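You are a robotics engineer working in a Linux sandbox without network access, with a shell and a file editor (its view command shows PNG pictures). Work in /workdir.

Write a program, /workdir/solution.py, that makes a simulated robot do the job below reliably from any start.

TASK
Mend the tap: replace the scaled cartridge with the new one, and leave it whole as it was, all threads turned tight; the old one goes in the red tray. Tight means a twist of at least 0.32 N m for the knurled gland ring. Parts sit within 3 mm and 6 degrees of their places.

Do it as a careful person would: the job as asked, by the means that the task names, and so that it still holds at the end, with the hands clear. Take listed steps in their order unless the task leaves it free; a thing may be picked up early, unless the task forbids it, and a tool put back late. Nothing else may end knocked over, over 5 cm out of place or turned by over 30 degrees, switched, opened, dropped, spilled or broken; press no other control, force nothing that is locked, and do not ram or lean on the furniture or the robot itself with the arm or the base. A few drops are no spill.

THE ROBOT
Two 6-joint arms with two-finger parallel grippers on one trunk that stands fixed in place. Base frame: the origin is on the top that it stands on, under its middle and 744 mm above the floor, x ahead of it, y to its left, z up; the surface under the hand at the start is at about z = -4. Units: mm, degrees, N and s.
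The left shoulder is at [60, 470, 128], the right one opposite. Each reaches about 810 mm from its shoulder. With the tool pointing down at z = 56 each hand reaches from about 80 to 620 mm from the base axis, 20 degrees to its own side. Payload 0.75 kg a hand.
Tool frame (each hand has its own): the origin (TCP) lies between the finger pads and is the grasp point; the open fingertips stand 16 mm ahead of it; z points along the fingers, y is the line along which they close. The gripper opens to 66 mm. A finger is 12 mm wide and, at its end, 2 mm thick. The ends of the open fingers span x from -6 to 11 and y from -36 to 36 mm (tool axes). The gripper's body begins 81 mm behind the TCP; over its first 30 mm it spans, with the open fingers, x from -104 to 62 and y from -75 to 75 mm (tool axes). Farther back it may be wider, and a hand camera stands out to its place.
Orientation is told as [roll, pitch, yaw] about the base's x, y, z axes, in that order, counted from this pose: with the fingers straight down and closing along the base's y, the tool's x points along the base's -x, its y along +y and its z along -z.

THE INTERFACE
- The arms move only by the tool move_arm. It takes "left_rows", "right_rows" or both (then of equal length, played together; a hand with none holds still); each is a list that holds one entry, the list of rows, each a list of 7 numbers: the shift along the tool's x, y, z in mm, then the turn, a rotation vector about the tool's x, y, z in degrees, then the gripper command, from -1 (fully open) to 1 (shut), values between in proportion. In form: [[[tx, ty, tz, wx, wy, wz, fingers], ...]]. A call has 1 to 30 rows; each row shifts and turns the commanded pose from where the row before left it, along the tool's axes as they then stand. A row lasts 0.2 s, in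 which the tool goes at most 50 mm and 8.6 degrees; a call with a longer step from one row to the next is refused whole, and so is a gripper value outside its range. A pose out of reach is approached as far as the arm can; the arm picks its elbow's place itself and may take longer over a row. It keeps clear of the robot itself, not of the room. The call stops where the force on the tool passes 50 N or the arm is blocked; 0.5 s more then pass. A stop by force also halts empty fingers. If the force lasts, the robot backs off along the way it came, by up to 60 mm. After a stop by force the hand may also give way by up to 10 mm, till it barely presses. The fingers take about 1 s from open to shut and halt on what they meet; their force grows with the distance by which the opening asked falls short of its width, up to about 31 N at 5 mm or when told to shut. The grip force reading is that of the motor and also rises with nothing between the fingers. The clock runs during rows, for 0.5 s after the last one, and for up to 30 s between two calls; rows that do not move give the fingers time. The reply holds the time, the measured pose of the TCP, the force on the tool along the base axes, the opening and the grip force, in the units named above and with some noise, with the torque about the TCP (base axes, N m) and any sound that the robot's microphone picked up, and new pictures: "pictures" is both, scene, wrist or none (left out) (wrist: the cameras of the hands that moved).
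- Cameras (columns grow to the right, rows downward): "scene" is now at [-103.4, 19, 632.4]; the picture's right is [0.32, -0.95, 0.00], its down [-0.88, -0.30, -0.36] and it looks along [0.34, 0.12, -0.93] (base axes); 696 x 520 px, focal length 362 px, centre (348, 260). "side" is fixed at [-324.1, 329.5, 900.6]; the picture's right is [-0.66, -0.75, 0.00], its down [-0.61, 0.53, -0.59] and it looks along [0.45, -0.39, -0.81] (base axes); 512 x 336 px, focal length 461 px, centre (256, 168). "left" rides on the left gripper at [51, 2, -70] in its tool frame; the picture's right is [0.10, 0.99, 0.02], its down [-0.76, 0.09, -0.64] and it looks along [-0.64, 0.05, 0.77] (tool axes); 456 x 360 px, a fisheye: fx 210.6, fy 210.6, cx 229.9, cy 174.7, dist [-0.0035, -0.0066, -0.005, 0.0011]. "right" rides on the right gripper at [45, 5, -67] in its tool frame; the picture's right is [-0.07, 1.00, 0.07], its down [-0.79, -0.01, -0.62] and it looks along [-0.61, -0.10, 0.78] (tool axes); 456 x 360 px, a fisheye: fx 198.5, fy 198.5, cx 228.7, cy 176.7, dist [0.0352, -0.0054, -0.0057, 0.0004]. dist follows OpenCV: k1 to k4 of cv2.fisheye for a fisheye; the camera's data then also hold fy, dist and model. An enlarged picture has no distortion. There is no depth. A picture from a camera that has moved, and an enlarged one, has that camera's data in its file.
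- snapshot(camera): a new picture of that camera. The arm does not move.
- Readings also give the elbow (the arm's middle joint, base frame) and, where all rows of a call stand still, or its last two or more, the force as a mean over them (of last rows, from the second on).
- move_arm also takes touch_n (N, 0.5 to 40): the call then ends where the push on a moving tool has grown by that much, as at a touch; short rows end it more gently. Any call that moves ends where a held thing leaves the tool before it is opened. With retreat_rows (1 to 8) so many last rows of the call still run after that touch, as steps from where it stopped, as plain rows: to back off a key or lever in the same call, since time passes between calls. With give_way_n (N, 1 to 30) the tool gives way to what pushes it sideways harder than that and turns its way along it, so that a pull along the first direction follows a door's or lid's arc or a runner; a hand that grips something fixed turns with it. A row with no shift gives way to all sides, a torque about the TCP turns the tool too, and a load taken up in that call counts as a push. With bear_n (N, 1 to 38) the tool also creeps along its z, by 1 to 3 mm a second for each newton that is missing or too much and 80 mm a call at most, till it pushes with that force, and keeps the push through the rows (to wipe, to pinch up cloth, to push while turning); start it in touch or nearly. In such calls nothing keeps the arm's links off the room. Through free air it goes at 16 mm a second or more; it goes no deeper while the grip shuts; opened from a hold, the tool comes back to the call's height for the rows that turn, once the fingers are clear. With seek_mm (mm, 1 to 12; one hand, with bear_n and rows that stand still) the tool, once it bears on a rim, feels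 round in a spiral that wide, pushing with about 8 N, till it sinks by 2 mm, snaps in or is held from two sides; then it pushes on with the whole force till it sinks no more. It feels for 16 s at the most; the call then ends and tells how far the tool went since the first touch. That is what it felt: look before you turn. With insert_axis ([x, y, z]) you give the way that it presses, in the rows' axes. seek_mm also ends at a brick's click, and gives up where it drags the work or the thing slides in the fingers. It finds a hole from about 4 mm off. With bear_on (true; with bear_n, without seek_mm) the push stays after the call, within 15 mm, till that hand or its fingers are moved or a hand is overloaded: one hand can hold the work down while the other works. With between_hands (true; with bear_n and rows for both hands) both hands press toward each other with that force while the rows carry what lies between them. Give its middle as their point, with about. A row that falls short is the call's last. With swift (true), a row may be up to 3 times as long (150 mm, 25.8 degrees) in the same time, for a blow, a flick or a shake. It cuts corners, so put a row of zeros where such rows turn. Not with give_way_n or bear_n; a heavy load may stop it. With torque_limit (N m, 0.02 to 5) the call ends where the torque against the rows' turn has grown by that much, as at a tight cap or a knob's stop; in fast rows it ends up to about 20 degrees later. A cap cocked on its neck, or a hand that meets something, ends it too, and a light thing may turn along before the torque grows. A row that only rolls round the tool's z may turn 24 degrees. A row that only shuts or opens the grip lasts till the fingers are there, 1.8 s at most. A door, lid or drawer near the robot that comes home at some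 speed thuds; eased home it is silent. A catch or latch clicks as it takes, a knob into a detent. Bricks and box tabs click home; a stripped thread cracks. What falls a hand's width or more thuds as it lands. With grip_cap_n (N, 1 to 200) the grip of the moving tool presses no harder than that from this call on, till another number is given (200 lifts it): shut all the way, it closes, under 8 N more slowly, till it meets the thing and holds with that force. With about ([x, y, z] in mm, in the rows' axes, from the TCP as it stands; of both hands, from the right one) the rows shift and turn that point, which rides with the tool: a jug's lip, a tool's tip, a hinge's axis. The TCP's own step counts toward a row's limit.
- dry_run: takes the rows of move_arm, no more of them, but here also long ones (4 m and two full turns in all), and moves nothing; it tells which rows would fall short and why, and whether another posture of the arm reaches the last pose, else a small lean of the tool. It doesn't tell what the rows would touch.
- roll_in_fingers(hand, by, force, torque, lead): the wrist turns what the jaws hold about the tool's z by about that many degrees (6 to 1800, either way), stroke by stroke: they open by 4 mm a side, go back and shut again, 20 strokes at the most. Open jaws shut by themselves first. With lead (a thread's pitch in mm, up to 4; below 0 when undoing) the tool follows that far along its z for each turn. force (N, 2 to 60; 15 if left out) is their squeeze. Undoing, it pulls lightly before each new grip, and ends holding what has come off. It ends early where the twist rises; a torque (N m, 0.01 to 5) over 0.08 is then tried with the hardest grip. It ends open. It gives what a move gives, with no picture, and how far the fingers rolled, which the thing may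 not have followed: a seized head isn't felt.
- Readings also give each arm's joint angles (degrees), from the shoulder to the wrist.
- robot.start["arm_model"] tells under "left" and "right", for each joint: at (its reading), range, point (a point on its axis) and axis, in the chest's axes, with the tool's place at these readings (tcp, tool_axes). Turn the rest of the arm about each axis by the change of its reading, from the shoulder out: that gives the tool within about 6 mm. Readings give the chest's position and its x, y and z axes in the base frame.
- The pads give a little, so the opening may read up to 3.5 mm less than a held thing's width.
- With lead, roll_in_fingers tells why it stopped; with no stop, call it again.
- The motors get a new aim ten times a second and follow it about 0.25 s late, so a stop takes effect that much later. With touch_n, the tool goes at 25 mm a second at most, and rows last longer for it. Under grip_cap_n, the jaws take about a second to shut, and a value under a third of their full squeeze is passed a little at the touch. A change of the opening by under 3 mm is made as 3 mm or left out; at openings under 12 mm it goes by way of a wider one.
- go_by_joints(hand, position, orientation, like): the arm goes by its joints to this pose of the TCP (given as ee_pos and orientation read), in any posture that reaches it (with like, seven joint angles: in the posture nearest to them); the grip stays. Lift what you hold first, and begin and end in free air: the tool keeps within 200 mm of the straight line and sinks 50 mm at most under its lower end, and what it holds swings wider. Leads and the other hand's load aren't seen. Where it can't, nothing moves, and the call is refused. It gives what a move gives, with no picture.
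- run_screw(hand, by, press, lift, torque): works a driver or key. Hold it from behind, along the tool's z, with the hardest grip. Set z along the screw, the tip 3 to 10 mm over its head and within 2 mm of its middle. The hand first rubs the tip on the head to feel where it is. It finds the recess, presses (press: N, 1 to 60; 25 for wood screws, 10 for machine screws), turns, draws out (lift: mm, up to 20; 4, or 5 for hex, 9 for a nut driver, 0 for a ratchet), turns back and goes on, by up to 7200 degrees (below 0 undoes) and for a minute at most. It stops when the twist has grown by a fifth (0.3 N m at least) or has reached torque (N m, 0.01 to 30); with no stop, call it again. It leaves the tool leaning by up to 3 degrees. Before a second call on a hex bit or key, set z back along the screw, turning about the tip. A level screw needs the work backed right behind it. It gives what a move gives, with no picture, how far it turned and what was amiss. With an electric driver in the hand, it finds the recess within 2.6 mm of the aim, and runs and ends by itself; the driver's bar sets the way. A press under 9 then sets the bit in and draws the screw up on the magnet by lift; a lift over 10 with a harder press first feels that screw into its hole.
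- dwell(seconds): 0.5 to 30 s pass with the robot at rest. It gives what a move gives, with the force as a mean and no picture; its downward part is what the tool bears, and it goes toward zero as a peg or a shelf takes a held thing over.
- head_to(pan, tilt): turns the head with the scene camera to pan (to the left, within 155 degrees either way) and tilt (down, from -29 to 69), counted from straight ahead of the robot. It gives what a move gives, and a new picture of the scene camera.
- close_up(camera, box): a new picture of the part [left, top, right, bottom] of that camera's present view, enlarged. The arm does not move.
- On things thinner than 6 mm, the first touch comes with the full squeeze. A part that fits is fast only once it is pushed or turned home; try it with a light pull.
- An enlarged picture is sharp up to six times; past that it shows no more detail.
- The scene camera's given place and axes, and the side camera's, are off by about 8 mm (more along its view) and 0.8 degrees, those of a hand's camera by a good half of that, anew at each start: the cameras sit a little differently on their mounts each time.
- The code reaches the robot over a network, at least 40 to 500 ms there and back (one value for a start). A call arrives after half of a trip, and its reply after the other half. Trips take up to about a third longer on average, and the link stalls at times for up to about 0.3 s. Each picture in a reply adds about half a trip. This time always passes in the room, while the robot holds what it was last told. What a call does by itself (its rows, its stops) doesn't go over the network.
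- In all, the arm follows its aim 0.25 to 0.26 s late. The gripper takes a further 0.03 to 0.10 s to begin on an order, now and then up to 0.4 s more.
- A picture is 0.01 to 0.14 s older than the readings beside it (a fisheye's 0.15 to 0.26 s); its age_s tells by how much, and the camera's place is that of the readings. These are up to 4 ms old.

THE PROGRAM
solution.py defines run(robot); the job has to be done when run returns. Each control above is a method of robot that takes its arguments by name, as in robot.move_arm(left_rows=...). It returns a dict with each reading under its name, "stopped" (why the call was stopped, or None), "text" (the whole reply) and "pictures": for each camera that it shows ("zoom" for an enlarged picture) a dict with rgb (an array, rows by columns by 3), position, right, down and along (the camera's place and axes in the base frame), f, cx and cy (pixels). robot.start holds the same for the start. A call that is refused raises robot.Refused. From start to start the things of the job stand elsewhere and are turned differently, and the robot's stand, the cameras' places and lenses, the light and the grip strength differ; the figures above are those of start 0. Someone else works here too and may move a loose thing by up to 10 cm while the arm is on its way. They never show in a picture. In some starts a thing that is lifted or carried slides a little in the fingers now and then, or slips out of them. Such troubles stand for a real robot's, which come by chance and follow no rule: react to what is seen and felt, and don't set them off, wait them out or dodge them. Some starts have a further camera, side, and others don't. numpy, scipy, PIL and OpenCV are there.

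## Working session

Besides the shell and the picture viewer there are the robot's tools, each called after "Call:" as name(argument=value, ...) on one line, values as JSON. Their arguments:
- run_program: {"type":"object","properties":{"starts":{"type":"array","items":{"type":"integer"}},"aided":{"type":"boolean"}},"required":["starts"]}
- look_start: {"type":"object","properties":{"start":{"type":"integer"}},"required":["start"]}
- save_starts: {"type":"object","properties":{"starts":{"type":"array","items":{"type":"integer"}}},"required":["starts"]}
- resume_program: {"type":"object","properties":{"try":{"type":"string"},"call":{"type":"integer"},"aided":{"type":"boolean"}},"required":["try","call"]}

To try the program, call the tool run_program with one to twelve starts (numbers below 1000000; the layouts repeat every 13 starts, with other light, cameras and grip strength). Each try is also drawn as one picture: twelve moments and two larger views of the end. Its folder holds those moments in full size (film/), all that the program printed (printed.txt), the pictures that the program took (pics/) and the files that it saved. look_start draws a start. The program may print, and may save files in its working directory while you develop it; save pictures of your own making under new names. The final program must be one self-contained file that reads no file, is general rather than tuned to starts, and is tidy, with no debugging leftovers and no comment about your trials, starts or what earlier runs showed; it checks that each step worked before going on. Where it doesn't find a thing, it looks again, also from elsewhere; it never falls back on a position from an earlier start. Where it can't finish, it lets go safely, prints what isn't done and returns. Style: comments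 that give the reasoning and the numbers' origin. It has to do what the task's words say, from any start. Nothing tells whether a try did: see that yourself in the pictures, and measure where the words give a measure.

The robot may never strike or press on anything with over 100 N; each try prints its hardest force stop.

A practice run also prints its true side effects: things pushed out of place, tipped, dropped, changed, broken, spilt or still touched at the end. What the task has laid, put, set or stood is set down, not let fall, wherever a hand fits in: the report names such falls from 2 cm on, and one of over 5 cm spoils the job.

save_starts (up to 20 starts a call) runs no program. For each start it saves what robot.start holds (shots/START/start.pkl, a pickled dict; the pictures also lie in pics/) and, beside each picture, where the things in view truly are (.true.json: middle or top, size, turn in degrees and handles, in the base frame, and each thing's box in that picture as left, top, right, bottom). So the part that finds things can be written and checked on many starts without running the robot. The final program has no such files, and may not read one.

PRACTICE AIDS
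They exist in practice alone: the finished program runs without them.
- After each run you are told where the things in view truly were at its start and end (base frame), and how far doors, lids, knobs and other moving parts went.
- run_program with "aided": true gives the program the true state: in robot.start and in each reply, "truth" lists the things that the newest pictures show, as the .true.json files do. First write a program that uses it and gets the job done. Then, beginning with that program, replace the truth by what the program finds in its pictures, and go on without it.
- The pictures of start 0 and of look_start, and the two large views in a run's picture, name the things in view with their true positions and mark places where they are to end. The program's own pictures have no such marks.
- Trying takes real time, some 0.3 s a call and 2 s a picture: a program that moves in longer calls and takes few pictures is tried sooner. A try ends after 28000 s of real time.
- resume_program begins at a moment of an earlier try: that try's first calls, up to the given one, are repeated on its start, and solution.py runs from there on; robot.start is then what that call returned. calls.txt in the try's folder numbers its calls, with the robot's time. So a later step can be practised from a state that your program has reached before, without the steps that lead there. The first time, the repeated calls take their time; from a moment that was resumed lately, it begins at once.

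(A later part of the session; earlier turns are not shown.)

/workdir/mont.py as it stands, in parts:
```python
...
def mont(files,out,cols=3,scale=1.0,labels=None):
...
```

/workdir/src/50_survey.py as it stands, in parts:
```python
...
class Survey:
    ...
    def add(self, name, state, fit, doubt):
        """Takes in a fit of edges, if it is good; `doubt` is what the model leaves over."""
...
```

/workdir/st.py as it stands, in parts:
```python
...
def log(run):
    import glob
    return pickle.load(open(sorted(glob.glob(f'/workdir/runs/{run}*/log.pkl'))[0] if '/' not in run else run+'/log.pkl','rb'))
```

```bash
cd /workdir && cat src/30_tapfit.py
```

```text
# ---------------------------------------------------------------- the tap as a gauge
# The tap's frame: origin on the table under the pillar, x along the spout.
# Sizes were measured in close-ups and hold for a knob 40 mm wide; the whole
# tap is some percent larger or smaller, and that scale is found each time.

BLOCK_X, BLOCK_Y, BLOCK_TOP = (-52.3, 118.9), (-52.3, 52.3), 25.5
LABEL_X, LABEL_Y = (33.3, 100.5), (26.5, 45.9)
KNOB_EDGE = (20.0, 136.3)  # radius and height of the seated knob's upper edge
PILLAR = np.vstack([circle(27, 25), circle(26, 106), circle(23, 143)])
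SPOUT = np.array([[x, y, z] for x in (0, 98) for y in (-11, 11) for z in (46, 88)])

# Hue, its spread and least saturation, after balancing on the table's grey.
WOOD = (34, 20, 0.22)
BLUE = (218, 35, 0.4)
BRASS = (37, 20, 0.4)
RED = (0, 19, 0.5)


def corners_of(xs, ys):
    return np.array([(xs[0], ys[0]), (xs[1], ys[0]), (xs[1], ys[1]), (xs[0], ys[1])])


def tap_edges(eye, with_knob):
    """Points and directions of the edges across which wood ends or the knob begins."""
    edges = []
    block = corners_of(BLOCK_X, BLOCK_Y)
    for first, last in zip(block, np.roll(block, -1, 0)):
        outward = np.array([last[1] - first[1], first[0] - last[0]])
        height = 0 if (eye[:2] - first) @ outward > 0 else BLOCK_TOP  # is that side in view?
        edges.append(line_points([*first, height], [*last, height], 40))
    label = corners_of(LABEL_X, LABEL_Y)[::-1]
    for first, last in zip(label, np.roll(label, -1, 0)):
        edges.append(line_points([*first, BLOCK_TOP], [*last, BLOCK_TOP], int(length(last - first) / 3)))
    if with_knob:
        near = np.degrees(np.arccos(min(1, KNOB_EDGE[0] / length(eye[:2])))) + 10
        far_arc = bearing(eye) + np.linspace(near, 360 - near, 40)
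        edges.append((circle(*KNOB_EDGE, far_arc), circle(1, 0, far_arc - 90)))
    return joined(edges)


def sight_tap(picture, frame, with_knob, reaches, hidden):
    """Fits the camera's pose to those of the tap's edges that nothing hides."""
    def edges_from(frame):
        points, tangents = tap_edges(frame[:3, 3], with_knob)
        pixels = picture.pixels(points, frame)
        behind_tap = (sample(picture.covered([PILLAR, SPOUT], frame), pixels) > 0) & (points[:, 2] <= BLOCK_TOP)
        free = ~behind_tap & (sample(hidden, pixels) == 0)
        return points[free], tangents[free]

    warmth = picture.rgb[..., 0] - picture.rgb[..., 2]
    return fit_edges(picture, warmth, edges_from, frame, np.full(6, 20), reaches)


def aim_at_block(picture, frame):
    """Swings the camera's pose so that the block's outline covers most wood."""
    box = np.array([[*corner, z] for corner in corners_of(BLOCK_X, BLOCK_Y) for z in (0, BLOCK_TOP)])
    block = picture.covered([box], frame)[::4, ::4]
    border = cv2.dilate(block, np.ones((9, 9), np.uint8))
    template = (2.0 * block - border) * (1 - picture.covered([PILLAR, SPOUT], frame)[::4, ::4])
    reach = int(picture.f * 0.25 / 4)  # readings and mount are off by 12 degrees at the most
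    wood = np.pad(picture.coloured(WOOD)[::4, ::4].astype(np.float32), reach)
    match = cv2.matchTemplate(wood, template.astype(np.float32), cv2.TM_CCORR)
    shift = 4.0 * (np.array(cv2.minMaxLoc(match)[3]) - reach)
    middle = picture.pixels(box.mean(0), frame) - picture.centre
    seen, expected = unit([*(middle + shift), picture.f]), unit([*middle, picture.f])
    return frame @ pose(axes=turn(np.degrees(np.cross(seen, expected))))


def tap_guesses(picture, table):
    """Poses of the tap, best first: a blue blob with the block's wood round its foot."""
    wood = cv2.blur(picture.coloured(WOOD).astype(np.float32), (3, 3))
    x, y = (grid.ravel() for grid in np.mgrid[-80:148:6, -81:82:6])
    on_block = (x > BLOCK_X[0]) & (x < BLOCK_X[1]) & (abs(y) < BLOCK_Y[1])
    points = np.c_[x, y, np.full(len(x), BLOCK_TOP)]
    _, _, stats, middles = cv2.connectedComponentsWithStats(picture.coloured(BLUE).astype(np.uint8))
    guesses = []
    for middle in middles[1:][stats[1:, cv2.CC_STAT_AREA] > 60]:
        place = picture.on_level(middle, table + KNOB_EDGE[1] - 7)
        frames = [pose([*place[:2], table], turn(UP * yaw)) for yaw in range(0, 360, 3)]
        woods = [sample(wood, picture.pixels(carry(frame, points))) for frame in frames]
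        scores = [seen[on_block].mean() - seen[~on_block].mean() for seen in woods]
        guesses.append((max(scores), frames[int(np.argmax(scores))]))
    return [frame for score, frame in sorted(guesses, key=lambda g: -g[0]) if score > 0.25]


# A finger's outline from the hand's camera, in the tool's frame with y counted
# from the pad: its back, its end and its inner edge. Measured at several openings.
FINGER_EDGES = np.array([[(11.5, 8.8, 0), (8.1, 1.8, 16.5)], [(8.1, 0, 16.5), (-1.8, 0, 16.5)],
                         [(-1.8, 0, 16.5), (-8.2, 1.8, 0)]])
TIP = 16.5


def sight_fingers(picture, mount, width):
    """Fits the camera's pose on the hand to the black fingertips."""
    left = [line_points(*(edge + [0, width / 2, 0]), 15) for edge in FINGER_EDGES]
    edges = joined(left + [(points * [1, -1, 1], tangents * [-1, 1, -1]) for points, tangents in left])
    darkness = -np.minimum(picture.value, 0.9)
    shifts = grid(*[np.arange(-18, 19, 1.5)] * 2, np.arange(-21, 22, 3)) @ mount[:3, :3].T
    mount = shift_onto(picture, darkness, edges, mount, shifts, 6)
    return fit_edges(picture, darkness, lambda _: edges, mount, [9, 9, 9, 0.3, 0.3, 0.3], (10, 6, 4))
```

```bash
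cd /workdir && cat src/40_arm.py src/50_survey.py
```

```text
# ---------------------------------------------------------------- an arm

JOINTS = [0, 1, 3, 4, 5, 6]  # the third of the seven readings is no joint
OPENING = 66.0
STIFFNESS = np.array([0.75, 4.6, 4.0, 0.18, 0.65, 0.18])  # N m per degree that a motor trails


class Arm:
    """Moves one hand to true poses.

    The true joint angles are the motors' plus `offsets`, which the survey
    finds. Friction lets each motor trail its command by up to a degree; these
    lags are learnt for both directions and added to the commands.
    """

    def __init__(self, robot, side):
        self.robot, self.side = robot, side
        model, chest = robot.start["arm_model"][side], np.array(robot.start["chest position"])
        # The left arm's readings are mirrored; counted this way, both arms are alike.
        self.signs = np.array([-1, 1, 1, -1, 1, -1]) if side == "left" else np.ones(6)
        self.at = np.array(model["at"])[JOINTS] * self.signs
        self.ranges = np.array(model["range"])[JOINTS]
        self.points = np.array(model["point"])[JOINTS] + chest
        self.axes = unit(np.array(model["axis"])[JOINTS]) * self.signs[:, None]
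        self.tool_at = pose(model["tcp"] + chest,
                            Rotation.from_matrix(np.array(model["tool_axes"]).T).as_matrix())
        self.shoulder = self.points[1]
        self.offsets = np.zeros(6)
        self.sag = np.array([0, -0.8, 0, 0, -0.1, 0])
        self.friction = np.array([0.08, 0.8, 0.35, 0.12, 0.25, 0.25])
        self.grip = -1.0
        self.note(robot.start)
        self.command = self.read
        self.lens = robot.start["pictures"][side]
        self.told_mount = inverse(self.read) @ told_frame(self.lens)
        self.mount = self.told_mount

    def chain(self, angles):
        """The tool's pose at these joint angles, and its change per degree of each."""
        frame, points, axes = np.eye(4), [], []
        for point, axis, angle in zip(self.points, self.axes, angles - self.at):
            points.append(carry(frame, point))
            axes.append(frame[:3, :3] @ axis)
            spin = turn(axis * angle)
            frame = frame @ pose(point - spin @ point, spin)
        tool = frame @ self.tool_at
        return tool, np.hstack([np.radians(np.cross(axes, tool[:3, 3] - points)), axes]).T

    def solve(self, goal, angles):
        """Joint angles near `angles` that give the pose, or None."""
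        for _ in range(40):
            tool, rates = self.chain(angles)
            miss = np.r_[goal[:3, 3] - tool[:3, 3], turn_vector(goal @ inverse(tool))]
            if abs(miss).max() < 1e-3:
                return angles
            step = np.linalg.lstsq(rates, miss, rcond=1e-4)[0]
            angles = angles + step * min(1, 25 / abs(step).max())
        return None

    def motors_for(self, goal, near):
        angles = self.solve(goal, near + self.offsets)
        if angles is None:
            raise Trouble(f"the {self.side} hand cannot reach {goal[:3, 3].round()}")
        return angles - self.offsets

    @property
    def tool(self):
        return self.chain(self.motors + self.offsets)[0]

    def note(self, reply):
        def reading(name):
            return np.array(reply[f"{self.side}_{name}"], float)

        axes = Rotation.from_euler("xyz", reading("orientation"), degrees=True).as_matrix()
        self.read = pose(reading("ee_pos"), axes @ FINGERS_DOWN)
        told = reading("joint angles")[JOINTS] * self.signs
        solved = self.solve(self.read, told)  # the pose is read more finely than the angles
        self.motors = told if solved is None else solved
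        self.force, self.torque = reading("force"), reading("ft_torque")
        self.width, self.squeeze = float(reading("gripper_width")), float(reading("grasp_force"))
        self.stopped, self.text = reply["stopped"], reply["text"]

    def lag(self):
        aimed = self.solve(self.command, self.motors)
        return np.zeros(6) if aimed is None else aimed - self.motors

    def send(self, commands, **options):
        """Runs through commanded poses, one to a row, till a call is stopped."""
        for first in range(0, len(commands), 30):
            rows = []
            for command in commands[first:first + 30]:
                step = inverse(self.command) @ command
                rows.append([*step[:3, 3].tolist(), *turn_vector(step).tolist(), self.grip])
                self.command = command
            self.note(self.robot.move_arm(**{f"{self.side}_rows": [rows]}, **options))
            if self.stopped:
                self.command = self.read
                return

    def drive(self, postures, load=None, **options):
        """Runs through motor angles, one posture to a row, leading each joint by its lag.

        `load` is the upward force in N that the tool is to exert; it is given,
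        be it 0, whenever the tool touches something.
        """
        extra = self.chain(postures[-1])[1][2] * np.degrees(1e-3) * (load or 0) / STIFFNESS
        ways, commands = np.zeros(6), []
        for last, posture in zip([self.motors, *postures], postures):
            ways = np.clip(ways + (posture - last) / self.soft, -1, 1)
            commands.append(self.chain(posture + self.sag + ways * self.friction + extra)[0])
        self.send(commands + commands[-1:], **options)
        if load is None and not self.stopped:
            short = np.clip(postures[-1] - self.motors, -1, 1)
            self.sag = self.sag + self.g1 * short
            self.friction = np.maximum(self.friction + self.g2 * short * ways, 0)

    soft, g1, g2 = 0.2, 0.25, 0.12

    def line(self, goal, step=25.0, **options):
        """Goes straight to a true pose, `step` mm to a row at the most."""
        start = self.tool
        count = int(max(length(goal[:3, 3] - start[:3, 3]) / step,
                        length(turn_vector(inverse(start) @ goal)) / 6.0)) + 1
        postures = [self.motors]
        for share in np.linspace(0, 1, count + 1)[1:]:
            postures.append(self.motors_for(between(start, goal, share), postures[-1]))
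        self.drive(postures[1:], **options)

    def posture_for(self, goal):
        """Motor angles for a true pose, with the elbow up and clear of the joints' ends; or None."""
        heading = bearing(carry(goal, [0, 0, -200]) - self.shoulder)  # of the wrist
        roll = wrapped(heading + 90 - bearing(goal[:3, 1]))
        angles = self.solve(goal, np.array([heading, 10, 100, 0, 70, roll]))
        if angles is None:
            return None
        motors = wrapped(angles - self.offsets)
        inside = (motors > self.ranges[:, 0] + 5).all() and (motors < self.ranges[:, 1] - 5).all()
        return motors if inside and motors[2] > 25 else None  # a straight elbow cannot be steered

    def swing(self, posture, **options):
        """Turns all joints evenly to a posture, in rows of up to 30 mm and 7 degrees."""
        tools = [self.chain(angles)[0] for angles in np.linspace(self.motors, posture, 9)]
        steps = [inverse(first) @ last for first, last in zip(tools, tools[1:])]
        count = int(8 * max(max(length(s[:3, 3]) / 30, length(turn_vector(s)) / 7) for s in steps)) + 1
        shares = np.r_[0.3, np.arange(1, count), count - 0.3, count] / count  # eased at both ends
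        self.drive([self.motors + share * (posture - self.motors) for share in shares], **options)

    def can_run(self, postures):
        """Asks the robot whether it would keep clear of itself on the way through these postures."""
        rows, last, motors = [], self.command, self.motors
        for posture in postures:
            for angles in np.linspace(motors, posture, int(abs(posture - motors).max() / 40) + 2)[1:]:
                tool = self.chain(angles)[0]
                step = inverse(last) @ tool
                rows.append([*step[:3, 3].tolist(), *turn_vector(step).tolist(), self.grip])
                last = tool
            motors = posture
        self.said = self.robot.dry_run(**{f"{self.side}_rows": [rows]})["text"]
        return "fall short" not in self.said

    def settle(self, goal, within=0.5, tries=6):
        for _ in range(tries):
            miss = inverse(goal) @ self.tool
            if length(miss[:2, 3]) < within and abs(miss[2, 3]) < 1:
                return
            self.line(goal, 3.0)

    def push(self, goal, most, step=1.5):
        """Works the tool up or down to a pose with up to `most` N; gives the way left."""
        way = np.sign(goal[2, 3] - self.tool[2, 3])
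        force = 0.0
        for _ in range(80):
            before = self.tool[2, 3]
            left = (goal[2, 3] - before) * way
            if left < 0.4 or force > most:
                break
            self.line(raised(goal, -way * max(left - step, 0)), 2.0, load=way * force)
            if self.stopped:
                break
            gained = (self.tool[2, 3] - before) * way
            force = max(0.0, force + min(3.0, 3.0 * (0.7 * step - gained)))
        return (goal[2, 3] - self.tool[2, 3]) * way

    def by_joints(self, goal, posture):
        """Goes to a pose as the motors read it; afterwards the commanded pose is known."""
        angles = Rotation.from_matrix(goal[:3, :3] @ FINGERS_DOWN).as_euler("xyz", degrees=True)
        self.note(self.robot.go_by_joints(hand=self.side, position=goal[:3, 3].tolist(),
                                          orientation=angles.tolist(), like=np.insert(posture * self.signs, 2, 0).tolist()))
        self.command = self.read if self.stopped else goal

    def fingers(self, opening, **options):
        self.grip = float(np.clip(1 - 2 * opening / OPENING, -1, 1))
        self.send([self.command] * 2, **options)


# ---------------------------------------------------------------- the survey

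class Survey:
    """Finds together where the tap is and how the arms and the cameras are off.

    The tap is screwed down, so each picture of its block gives a camera's true
    pose. Joint offsets and a camera's seat on its bracket explain these poses
    to about 0.3 mm and 0.1 degrees.
    """

    # How far each unknown may be off: the tap's x, y, z, yaw and scale (%); a
    # camera's shift and turn in its own axes; an arm's joint offsets.
    SPREADS = {"tap": [50, 50, 7, 30, 3], "scene": [7, 7, 15, 0.7, 0.7, 0.7],
               "left": [5, 5, 9, 0.4, 0.4, 0.4, 0.8, 0.8, 0.8, 3, 2, 2],
               "right": [5, 5, 9, 0.4, 0.4, 0.4, 0.8, 0.8, 0.8, 3, 2, 2]}

    def __init__(self, robot, arms):
        self.robot, self.arms = robot, arms
        self.first_guess = self.tap = pose(UP * -4.0)  # the table is at about -4
        self.scale, self.scene_seat = 1.0, np.eye(4)
        self.spreads = np.concatenate(list(self.SPREADS.values()))
        self.unknowns = np.zeros(len(self.spreads))
        self.sightings = []
        self.head = robot.start["pictures"]["scene"]

    @property
    def table(self):
        return self.tap[2, 3]

    def on_tap(self, points):
        return carry(self.tap, np.asarray(points, float) * self.scale)

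    def from_tap(self, frame):
        """A pose in the frame and at the scale of the tap's model."""
        out = inverse(self.tap) @ frame
        out[:3, 3] /= self.scale
        return out

    def adopt(self, unknowns):
        self.unknowns = unknowns
        tap, scene, left, right = np.split(unknowns, [5, 11, 23])
        self.tap = self.first_guess @ pose(tap[:3], turn(UP * tap[3]))
        self.scale = 1 + tap[4] / 100
        self.scene_seat = nudge(scene)
        for arm, own in ((self.arms["left"], left), (self.arms["right"], right)):
            arm.mount, arm.offsets = arm.told_mount @ nudge(own[:6]), own[6:]

    def camera(self, name, state=None):
        """A camera's true pose, now or in an earlier state of the head or the motors."""
        if name == "scene":
            return (told_frame(self.head) if state is None else state) @ self.scene_seat
        arm = self.arms[name]
        return arm.chain((arm.motors if state is None else state) + arm.offsets)[0] @ arm.mount

    def misses(self, unknowns):
        self.adopt(unknowns)
        out = [unknowns / self.spreads]
        for name, state, seen, weight in self.sightings:
            expected = self.arms[name].mount if state is None else self.from_tap(self.camera(name, state))
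            off = expected @ inverse(seen)
            out.append(weight @ np.r_[off[:3, 3], turn_vector(off)])
        return np.concatenate(out)

    def add(self, name, state, fit, doubt):
        """Takes in a fit of edges, if it is good; `doubt` is what the model leaves over."""
        seen, information, share = fit
        if share < 0.7:
            return False
        spread = np.linalg.inv(information) + np.diag(np.repeat(doubt, 3)) ** 2
        self.sightings.append((name, state, seen, np.linalg.cholesky(np.linalg.inv(spread)).T))
        self.adopt(least_squares(self.misses, self.unknowns, x_scale=self.spreads,
                                 loss="soft_l1", f_scale=3, max_nfev=20, ftol=1e-4).x)
        return True

    def overview(self, pan=None):
        reply = (self.robot.snapshot(camera="scene") if pan is None
                 else self.robot.head_to(pan=pan, tilt=68))
        self.head = reply["pictures"]["scene"]
        return Picture(self.head, self.camera("scene"))

    def close_up(self, name, points):
        """An enlarged picture that takes in these points."""
        frame = self.camera(name)
        seen = carry(inverse(frame), points)
        flat = np.clip(seen[:, :2] / np.maximum(seen[:, 2:], 1), -1.3, 1.3)
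        window = np.array([flat.min(0), flat.max(0)])
        lens = self.head if name == "scene" else self.arms[name].lens
        box = window
        if name != "scene":
            # The robot shows what spans the box's corners once the fisheye's
            # bend (radius = angle, near enough) is taken out.
            box = np.arctan(window)
            for _ in range(12):
                corners = corners_of(*box.T)
                corners = unit(corners) * np.tan(np.minimum(length(corners), 1.3))[:, None]
                box = box + 0.25 * (window - [corners.min(0), corners.max(0)]).clip(-0.3, 0.3)
        size = np.array(lens["rgb"].shape[1::-1])
        box = box * lens["f"] + [lens["cx"], lens["cy"]]
        low = np.clip(box[0], 0, size - 24)
        high = np.clip(box[1], low + 24, size)
        data = self.robot.close_up(camera=name, box=[int(v) for v in (*low, *high)])["pictures"]["zoom"]
        return Picture(data, frame)

    def sight(self, name, with_knob=False, rough=False):
        """Looks at the block and, if its edges fit, adds what that tells."""
        margin = 35 if rough else 10
        outline = [[x, y, z] for x in (BLOCK_X[0] - margin, BLOCK_X[1] + margin)
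                   for y in (BLOCK_Y[0] - margin, BLOCK_Y[1] + margin) for z in (0, BLOCK_TOP)]
        picture = self.close_up(name, self.on_tap(np.vstack([outline, PILLAR]) if with_knob else outline))
        guess = self.from_tap(picture.frame)
        if rough:
            guess = aim_at_block(picture, guess)
        reaches = (30, 20, 12, 6, 3) if rough else (12, 6, 3)
        state = told_frame(self.head) if name == "scene" else self.arms[name].motors
        return self.add(name, state, sight_tap(picture, guess, with_knob, reaches, picture.black()), [0.25, 0.1])

    def sight_fingers(self, arm):
        picture = self.close_up(arm.side, carry(arm.tool, grid([-20, 25], [-42, 42], [0, 30])))
        fit = sight_fingers(picture, arm.mount, arm.width)
        return fit[2] > 0.9 and self.add(arm.side, None, fit, [0.2, 2])
```

```bash
cd /workdir && cat dev.py xh.py x3.py st.py pics.py mont.py
```

```text
# ---- DEV ONLY
import pickle, time, traceback, io, zlib, base64
LOG = []
OUT = []
SV = []
JOB = []
BASE = globals().get('BASE', 0)
np.set_printoptions(precision=2, suppress=True, linewidth=200)
def say(*a):
    OUT.append(f"[{len(LOG)-1}] " + " ".join(str(round(float(x), 2)) if isinstance(x, (float, np.floating)) else str(x) for x in a))
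def truth():
    for e in LOG[::-1]:
        if e['r'].get('truth'):
            return {t['name']: t for t in e['r']['truth'][::-1]}
    return {}
def saytruth():
    if truth(): say('TRUTH', *[f"{n.split()[0]}:{t.get('centre') or t.get('top')} y{t['yaw']:.0f} t{t.get('tilt')}".replace('.0','') for n, t in truth().items() if n not in ('leaflet','red tray')])
class P(pickle.Pickler):
    def persistent_id(s, o):
        if isinstance(o, Spy): return 'robot'
        if isinstance(o, np.ndarray) and o.size > 50000: return ('a', o.shape)
        if isinstance(o, type) and globals().get(o.__name__) is o and o.__module__ == Spy.__module__: return ('c', o.__name__)
def freeze():
    b = io.BytesIO(); P(b).dump(JOB[0] if JOB else SV[0]); return zlib.compress(b.getvalue())
def thaw(robot):
    class U(pickle.Unpickler):
        def persistent_load(s, p):
            return robot if p == 'robot' else np.zeros(p[1], np.uint8) if p[0] == 'a' else globals()[p[1]]
    o = U(io.BytesIO(zlib.decompress(base64.b64decode(STATE)))).load()
    if isinstance(o, Survey): SV.append(o)
    else: JOB.append(o); SV.append(o.survey)
    return o
def mark(name=''):
    if SV: LOG[-1]['state'] = freeze()
    if name: say('=====', name); LOG[-1]['step'] = name
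class Spy:
    def __init__(s, robot):
        s._r = robot; s.start = robot.start; s.Refused = robot.Refused
        LOG.extend([dict(n='none', k={}, r={'pictures': {}})] * BASE)
        LOG.append(dict(n='start', k={}, r=robot.start))
    def __getattr__(s, n):
        def f(**k):
            try: r = getattr(s._r, n)(**k)
            except s.Refused as e:
                say('REFUSED', n, e); raise
            LOG.append(dict(n=n, k=k, r=r))
            return r
        return f
_note = Arm.note
def note(s, reply):
    _note(s, reply)
    T = s.tool; e = Rotation.from_matrix(T[:3, :3] @ FINGERS_DOWN).as_euler('xyz', degrees=True)
    ex = [l for l in reply['text'].split('\n') if not l.startswith(('left_', 'right_', 'chest', 'head', 'clock', 'left joints', 'right joints', 'stops so far'))]
    say('   ', s.side[0], 't', reply['clock'], T[:3, 3].round(1), e.round(1), 'F', s.force, 'Tz', s.torque[2], 'w', s.width, s.squeeze, *ex)
Arm.note = note
_send = Arm.send
def send(s, *a, **k):
    o = _send(s, *a, **k)
    if not JOB: mark()
    return o
Arm.send = send
_pinit = Picture.__init__
def pinit(s, data, frame):
    _pinit(s, data, frame); s.index = len(LOG) - 1
    if LOG:
        LOG[-1]['frame'] = frame
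        if SV: LOG[-1].update(tap=SV[0].tap, scale=SV[0].scale, tools={k: a.tool for k, a in SV[0].arms.items()}, widths={k: a.width for k, a in SV[0].arms.items()}, told={k: a.told_mount for k, a in SV[0].arms.items()})
Picture.__init__ = pinit
_sinit = Survey.__init__
def sinit(s, *a):
    _sinit(s, *a); SV.append(s)
Survey.__init__ = sinit
_fe = fit_edges
def fit_edges(picture, image, edges_from, frame, *a, **k):
    o = _fe(picture, image, edges_from, frame, *a, **k)
    d = o[0] @ inverse(frame); who = traceback.extract_stack()[-2].name
    at = [0, 0, 100] if who == 'sight_tap' else [0, 0, 0]
    say('   fit', who, 'share', o[2], 'moved', carry(d, at) - at, turn_vector(d))
    LOG[picture.index].setdefault('draw', []).append((picture.pixels(edges_from(o[0])[0], o[0]), o[2]))
    return o
_run = run
def run(robot):
    t0 = time.process_time()
    try: _run(Spy(robot))
    except Exception:
        say(traceback.format_exc()); print(traceback.format_exc()[-400:])
    finally:
        if SV: say('survey', SV[0].tap[:3, 3], SV[0].scale * 100, *np.split(SV[0].unknowns, [5, 11, 17, 23, 29])[1:])
        say('cpu', time.process_time() - t0)
        open('out.txt', 'w').write('\n'.join(OUT) + '\n'); pickle.dump(LOG, open('log.pkl', 'wb'))


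def helpers(sv,h):
    a=sv.arms[h]
    def go(p,yaw,step=25,fine=None,**o):
        G=tool_down(p,yaw);say('GO',np.array(p),yaw);a.line(G,step,**o)
        if fine:a.settle(G,fine,3)
    def hand(): sv.close_up(h,carry(a.tool,[[x,y,z] for x in(-25,25) for y in(-38,38) for z in(0,50)]));saytruth()
    def scene(): sv.close_up('scene',carry(a.tool,[[x,y,z] for x in(-45,45) for y in(-45,45) for z in(0,50)]));saytruth()
    return a,go,hand,scene


def run(robot):
    arms={s:Arm(robot,s) for s in('left','right')};sv=Survey(robot,arms)
    for a in arms.values():
        sg=np.sign(a.shoulder[1])
        a.swing(a.posture_for(tool_down([276,sg*391,330],-sg*20)));a.rest=a.motors
        a.by_joints(a.command,a.motors)
    pic=sv.overview(0)
    for g in tap_guesses(pic,-4):
        sv.first_guess=sv.tap=g
        if sv.sight('scene',True,True): break
    say('tap',sv.tap[:3,3],sv.scale);saytruth();T=truth()
    sv.close_up('scene',grid([-120,320],[-400,400],[0]))
    near,far=sorted(arms.values(),key=lambda a:length(a.shoulder-sv.tap[:3,3]))
    for a in(far,near):
        h=a.side;hd=bearing(sv.tap[:3,3]-a.shoulder);out=circle(1,0,[hd])[0];a.fs=False
        def view(back,z,dy,l):
            G=tool_down(sv.on_tap([0,0,z])-out*back,hd,l)@pose(axes=turn([0,0,dy]))
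            q=a.posture_for(G);say('VIEW',back,z,dy,l,q)
            if q is not None and a.can_run([q]): a.swing(q);a.fs=a.fs or sv.sight_fingers(a);sv.sight(h,True,True)
            else: say('NO',getattr(a,'said',''))
        for v in(((60,220,0,-20),(0,175,0,-20)) if a is far else ((0,230,60,0),(0,185,-70,0),(0,180,60,0))):view(*v)
        say('survey', sv.tap[:3, 3], sv.scale*100,sv.unknowns[11:])
        if a is far:a.swing(a.rest)
    a=near;h=a.side
    def test(p,cands,up):
        s=''
        for yaw,lean in cands:
            G=tool_down(p,yaw+bearing(p-a.shoulder),lean);q=[a.posture_for(raised(G,u)) for u in(up,up/2,0)]
            if any(x is None for x in q): s+='-';continue
            ok=a.can_run(q);s+='o' if ok else 'X'
            if not ok:say('  dry',yaw,lean,a.said[:260].replace('\n',' '))
        return s
    say('DRY tap',test(sv.on_tap([0,0,107]),[(y,0) for y in range(-160,161,40)],60))
    if 'new cartridge' not in T: return
    c=np.array([*T['new cartridge']['centre'][:2],sv.table])
    say('DRY cart',length((c-a.shoulder)[:2]),test(c+UP*50,[(0,0),(45,0),(90,0),(-90,0),(0,10),(0,20),(0,30)],130))
    sv.close_up('scene',carry(pose(c),np.vstack([circle(45,0),circle(35,70)])))
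import pickle,io,zlib,numpy as np,core
from core import *
np.set_printoptions(precision=2,suppress=True,linewidth=200)
def thaw(b):
    class U(pickle.Unpickler):
        def persistent_load(s,p): return None if p=='robot' else np.zeros(p[1],np.uint8) if p[0]=='a' else getattr(core,p[1])
    return U(io.BytesIO(zlib.decompress(b))).load()
def log(run):
    import glob
    return pickle.load(open(sorted(glob.glob(f'/workdir/runs/{run}*/log.pkl'))[0] if '/' not in run else run+'/log.pkl','rb'))
import sys,pickle,cv2
from mont import mont
L=pickle.load(open(sys.argv[1]+'/log.pkl','rb'))
ims=[];lab=[]
for a in sys.argv[4:]:
    rg=range(int(a.split('-')[0]),int(a.split('-')[-1])+1)
    for i in rg:
        if i<len(L):
            for c,p in L[i]['r']['pictures'].items():
                im=p['rgb'].copy()
                D=L[i].get('draw',[])
                for px,sh in sorted(D,key=lambda d:d[1])[-1:] if len(D)>2 else D:
                    for x,y in px:
                        if abs(x)+abs(y)<5000: cv2.circle(im,(int(x*8),int(y*8)),8,(0,255,0) if sh>.6 else (255,0,0),-1,cv2.LINE_AA,3)
                if c=='zoom' and im.shape[1]==696: im=im[32:488,120:576]
                ims.append(im);lab.append(f"{i} {L[i]['k'].get('camera',c)}")
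mont(ims,'tmp/a.png',int(sys.argv[2]),float(sys.argv[3]),lab)
import sys
from PIL import Image, ImageDraw
def mont(files,out,cols=3,scale=1.0,labels=None):
    ims=[Image.open(f).convert('RGB') if isinstance(f,str) else Image.fromarray(f) for f in files]
    w=int(max(i.width for i in ims)*scale);h=int(max(i.height for i in ims)*scale)
    rows=(len(ims)+cols-1)//cols
    M=Image.new('RGB',(w*cols,h*rows))
    d=ImageDraw.Draw(M)
    for k,i in enumerate(ims):
        i=i.resize((int(i.width*scale),int(i.height*scale)),Image.LANCZOS)
        M.paste(i,(k%cols*w,k//cols*h))
        lab=labels[k] if labels else (files[k] if isinstance(files[k],str) else str(k))
        d.text((k%cols*w+3,k//cols*h+3),str(lab)[-50:],fill=(255,255,0))
    M.save(out)
if __name__=='__main__':
    mont(sys.argv[4:],sys.argv[1],int(sys.argv[2]),float(sys.argv[3]))
```

```bash
cd /workdir && cat x1.py x2.py; ls runs | head -50; rm -f tmp/a.png; python3 pics.py runs/009_start1 4 0.8 210 217 221 224 227 229 234 236 238 252 259 265
```

```text
def run(robot):
    arms={s:Arm(robot,s) for s in('left','right')};sv=Survey(robot,arms)
    for a in arms.values():
        a.by_joints(tool_down([260,np.sign(a.shoulder[1])*440,370],0),a.motors)
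    pic=sv.overview(0)
    for g in tap_guesses(pic,-4):
        sv.first_guess=sv.tap=g
        if sv.sight('scene',True,True): break
    say('tap',sv.tap[:3,3],sv.scale);saytruth()
    a=arms['right'];h='right'
    def go(p,yaw,step=25,fine=None):
        G=tool_down(p,yaw);say('GO',np.array(p),yaw);a.line(G,step)
        if fine:a.settle(G,fine)
    def hand(): sv.close_up(h,carry(a.tool,[[x,y,z] for x in(-25,25) for y in(-38,38) for z in(0,50)]))
    def scene(): sv.close_up('scene',carry(a.tool,[[x,y,z] for x in(-45,45) for y in(-45,45) for z in(0,50)]));saytruth()
    go([150,-300,340],30)
    go(sv.on_tap([10,0,250]),30);sv.sight(h,True,True)
    for p,yaw in(([0,0,195],-30),([60,-30,200],20),([0,0,185],100),([-70,0,140],60)):
        go(sv.on_tap(p),yaw);sv.sight(h,True,True);hand()
        say('survey', sv.tap[:3, 3], sv.scale*100,sv.unknowns[23:])
    go(sv.on_tap([-50,0,190]),20)
    go(sv.on_tap([0,0,175]),20,fine=.5);sv.sight(h,True)
    go(sv.on_tap([0,0,165]),20,fine=.5)
    go(sv.on_tap([0,0,136]),20,4,fine=.5);hand();scene()
    a.fingers(0);hand()
    p=a.tool[:3,3]
    for dz in(2,4,6,8,10,12,15,20):
        a.line(tool_down(p+UP*dz,20),2,learn=False)
    go(p+UP*35,20);hand();scene()
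    go([20,-220,p[2]+35],60)
    z=sv.table+(p[2]-sv.on_tap([0,0,117])[2])
    go([20,-220,z+8],60,15,fine=1)
    for dz in(4,2,1,0,-1):
        a.line(tool_down([20,-220,z+dz],60),2,learn=False)
    hand();a.fingers(66);hand();go([20,-220,z+50],60,10);hand();scene()
    go([20,-220,190],60)
    go(sv.on_tap([0,0,175]),20,fine=.5);sv.sight(h)
    sv.close_up(h,sv.on_tap(np.vstack([circle(30,80),circle(25,135)])))
    sv.close_up('scene',sv.on_tap(np.vstack([circle(30,50),circle(25,135)])))
    go(sv.on_tap([0,0,107]),20,4,fine=.5);hand();scene()
    a.fingers(0);hand()
    for k in range(7):
        for i in range(3):
            a.drive([a.motors-[0,0,0,0,0,j*6] for j in range(1,3 if i==0 else 10)],learn=False)
        scene()
        a.fingers(58)
        go(sv.on_tap([0,0,107+.67*(k+1)]),20,fine=.5)
        a.fingers(0)


def helpers(sv,h):
    a=sv.arms[h]
    def go(p,yaw,step=25,fine=None,**o):
        G=tool_down(p,yaw);say('GO',np.array(p),yaw);a.line(G,step,**o)
        if fine:a.settle(G,fine,3)
    def hand(): sv.close_up(h,carry(a.tool,[[x,y,z] for x in(-25,25) for y in(-38,38) for z in(0,50)]));saytruth()
    def scene(): sv.close_up('scene',carry(a.tool,[[x,y,z] for x in(-45,45) for y in(-45,45) for z in(0,50)]));saytruth()
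    return a,go,hand,scene
def run(robot):
    sv=thaw(robot);a,go,hand,scene=helpers(sv,'right');h='right'
    a.sag = np.array([0, -1., 0, .1, -0.3, 0]);a.friction = np.array([0.1, 0.9, 0.45, 0.15, 0.25, 0.25])
    t=sv.table
    go([160,-320,150],80);go([160,-320,t+57],80,15)
    say('left',a.push(tool_down([160,-320,t+48],80),5));hand()
    a.fingers(40);go([160,-320,t+110],80,10);hand();a.fingers(66)
    c=np.array([71,-343,t])
    def see(): sv.close_up(h,carry(pose(c),np.vstack([circle(25,0),circle(15,70)])))
    for d,yaw in(([60,0,100],0),([90,0,70],180),([0,60,100],-90),([0,0,110],90),([0,0,90],20)):
        go(c+d+[0,0,20],yaw if yaw!=-90 else 45);go(c+d,yaw);see()
    sv.close_up('scene',carry(pose(c),np.vstack([circle(25,0),circle(15,70)])))
002_start8
003_start8
005_start21
005_start8
006_start1
007_start1
008_start1
009_start1
010_start1
011_start1
012_start1
013_start1
014_start1
015_start1
016_start0
016_start1
016_start10
016_start11
016_start12
016_start2
016_start3
016_start4
016_start5
016_start6
016_start7
016_start9
```

View /workdir/tmp/a.png

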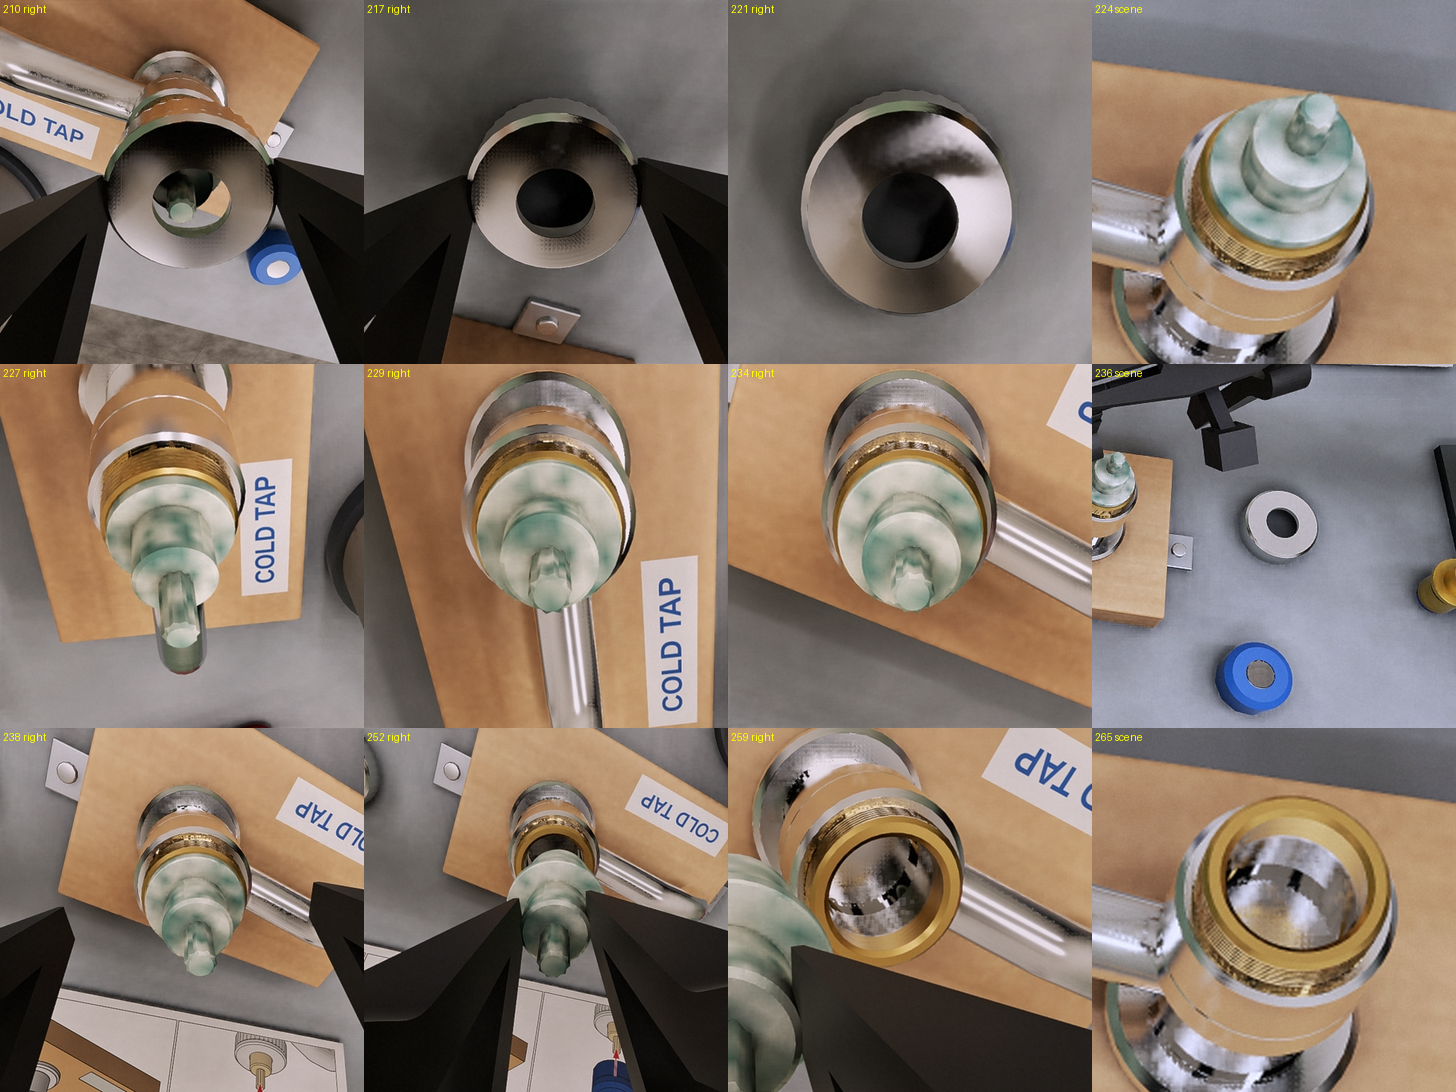

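```bash
cd /workdir && cat > tmp/m1.py <<'E'
import sys;sys.path.insert(0,'/workdir')
from st import *
from mont import mont
ims=[];lab=[]
for r,ix in(('006_start1',[38,41,51,61,65]),('014_start1',[270,273,277]),('015_start1',[53,58]),('016_start9',[-1]),('016_start4',[-1])):
    L=log(r)
    for i in ix:
        ims.append(L[i]['r']['pictures']['zoom']['rgb']);lab.append(f'{r} {i} {list(L[i].keys())[3:]}')
ims=[i[32:488,120:576] if i.shape[1]==696 else i for i in ims]
mont(ims,'tmp/a.png',4,0.8,lab)
E
rm -f tmp/a.png; python3 tmp/m1.py
```

```text
(no output)
```

View /workdir/tmp/a.png

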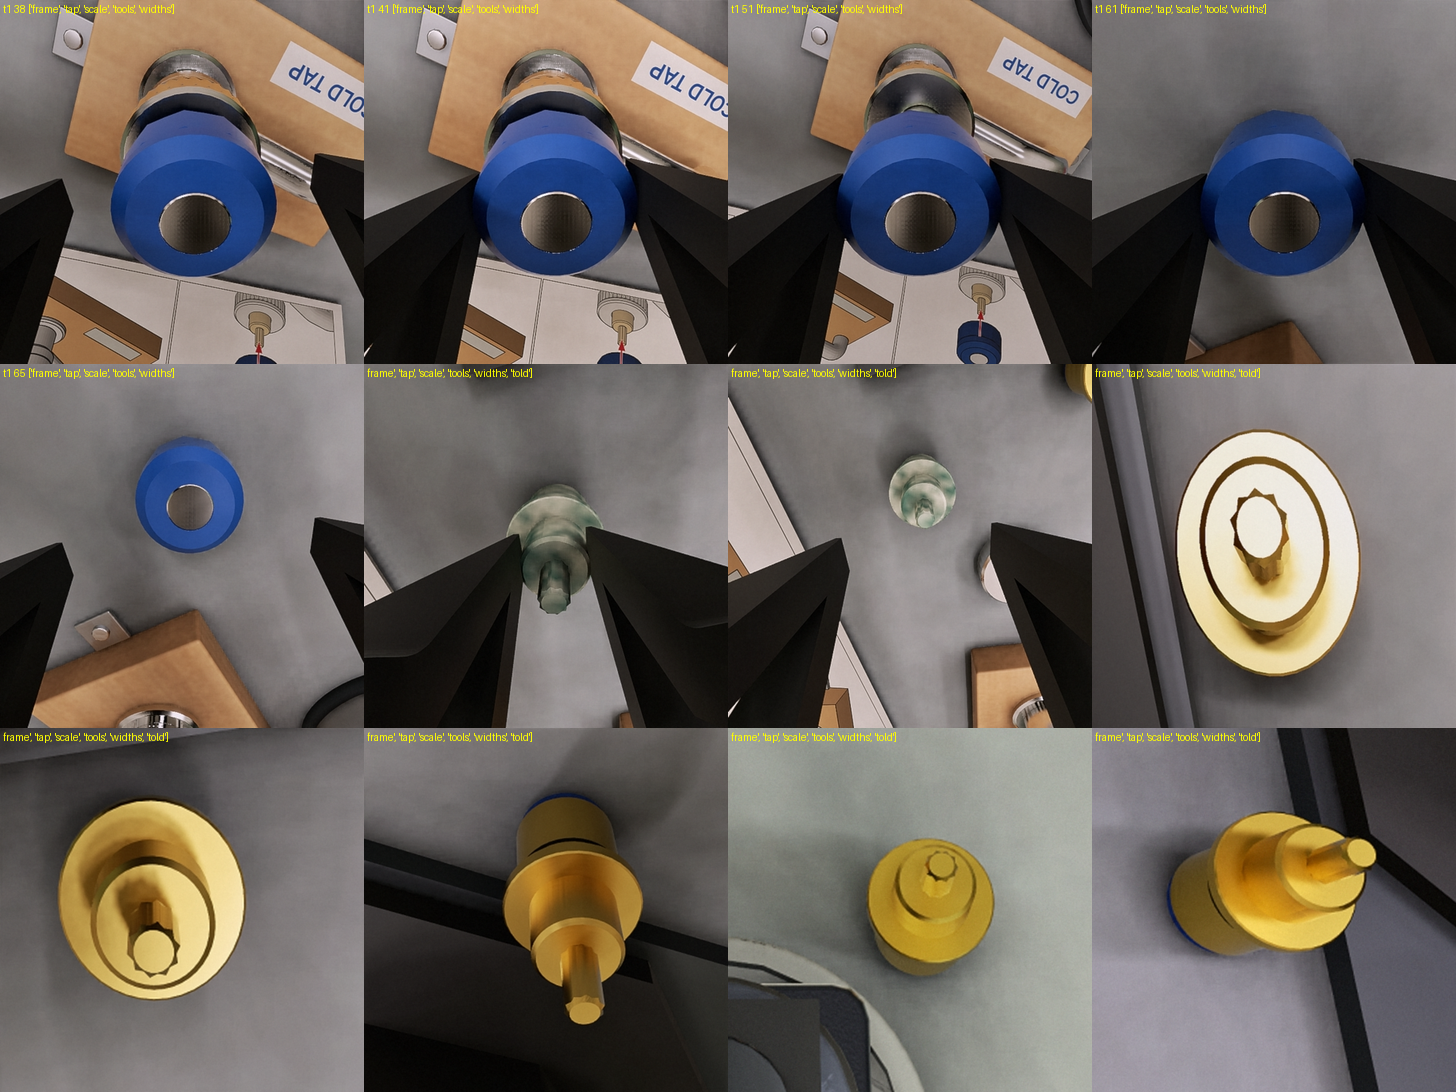

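```bash
cd /workdir && cat > tmp/m2.py <<'E'
import sys,glob,re;sys.path.insert(0,'/workdir')
from st import *
seen=set()
for r in sorted(glob.glob('runs/0[01][0-9]_start1')):
    try:L=log(r)
    except: continue
    for i,e in enumerate(L):
        if 'text' not in e['r']: continue
        ex=[l for l in e['r']['text'].split('\n') if not l.startswith(('left_','right_','chest','head','clock','left joints','right joints'))]
        k=(e['n'],tuple(k for k in e['k'] if 'rows' not in k),re.sub(r'[-\d.]+','#',str(e['r'].get('stopped'))),re.sub(r'[-\d.]+','#',' '.join(ex))[:150])
        if k not in seen and e['n'] not in('close_up','dry_run'): seen.add(k);print(r[5:8],i,k)
L=log('016_start9')
for t in L[0]['r']['truth']: print(t)
print([k for k in L[3]['r'].keys()])
E
python3 tmp/m2.py
```

```text
006 0 ('start', (), 'None', '')
006 1 ('go_by_joints', ('hand', 'position', 'orientation', 'like'), 'None', '')
006 3 ('head_to', ('pan', 'tilt'), 'None', '')
006 5 ('move_arm', (), 'None', '')
006 40 ('move_arm', (), 'None', 'heard: pop')
010 200 ('move_arm', (), 'stopped in row # (right hand): the held thing left the tool; the commanded pose is now the measured one', 'stopped in row # (right hand): the held thing left the tool; the commanded pose is now the measured one')
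011 118 ('roll_in_fingers', ('hand', 'by', 'force', 'lead'), 'the force on the tool changed by as much as was asked; the commanded pose is now the measured one', 'stopped: the force on the tool changed by as much as was asked; the commanded pose is now the measured one fingers rolled: # strokes: #')
011 120 ('roll_in_fingers', ('hand', 'by', 'force', 'lead', 'torque'), 'the jaws are shut, and hold nothing', 'fingers rolled: # strokes: # stopped: the jaws are shut, and hold nothing')
014 276 ('move_arm', (), 'None', "right hand out of reach, approached as far as the arm can: row # (row #: the arm would meet the robot's body; short by # mm and # degrees)")
014 278 ('move_arm', (), 'None', 'right hand out of reach, approached as far as the arm can: row # (row #: joint # at its end (# is at the shoulder); short by # mm and # degrees)')
015 5 ('move_arm', (), 'stopped in row # (left hand): the force on the tool passed its limit at # N (the readings are from after the stop); the commanded pose is now the measured one', 'stops so far: #, the hardest at # N stopped in row # (left hand): the force on the tool passed its limit at # N (the readings are from after the stop)')
015 8 ('move_arm', (), 'None', 'stops so far: #, the hardest at # N')
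{'name': 'new cartridge', 'centre': [63.0, -52.0, 26.0], 'size': [30.0, 30.0, 62.0], 'yaw': -111.0, 'tilt': 0, 'foot_top_z': [-5.0, 57.0]}
{'name': 'knurled gland ring', 'centre': [93.0, 119.0, 92.0], 'size': [45.0, 45.0, 16.0], 'yaw': -154.0, 'tilt': 0, 'foot_top_z': [84.0, 100.0]}
{'name': 'blue tap knob', 'centre': [93.0, 119.0, 122.0], 'size': [39.0, 39.0, 24.0], 'yaw': -105.0, 'tilt': 0, 'foot_top_z': [109.0, 134.0]}
{'name': 'red tray', 'top': [248.0, 371.0, -1.0], 'size': [135.0, 105.0], 'yaw': -137.0}
{'name': 'red tray', 'centre': [248.0, 371.0, 11.0], 'size': [149.0, 119.0, 32.0], 'yaw': -137.0, 'tilt': 0, 'foot_top_z': [-5.0, 27.0]}
['stopped', 'text', 'clock', 'left_ee_pos', 'left_orientation', 'left_force', 'left_ft_torque', 'left_gripper_width', 'left_grasp_force', 'left_joint angles', 'left_elbow', 'right_ee_pos', 'right_orientation', 'right_force', 'right_ft_torque', 'right_gripper_width', 'right_grasp_force', 'right_joint angles', 'right_elbow', "right joints allow a turn about the tool's z of", 'chest position', 'chest axes', 'head pan, tilt', 'truth', 'pictures']
```

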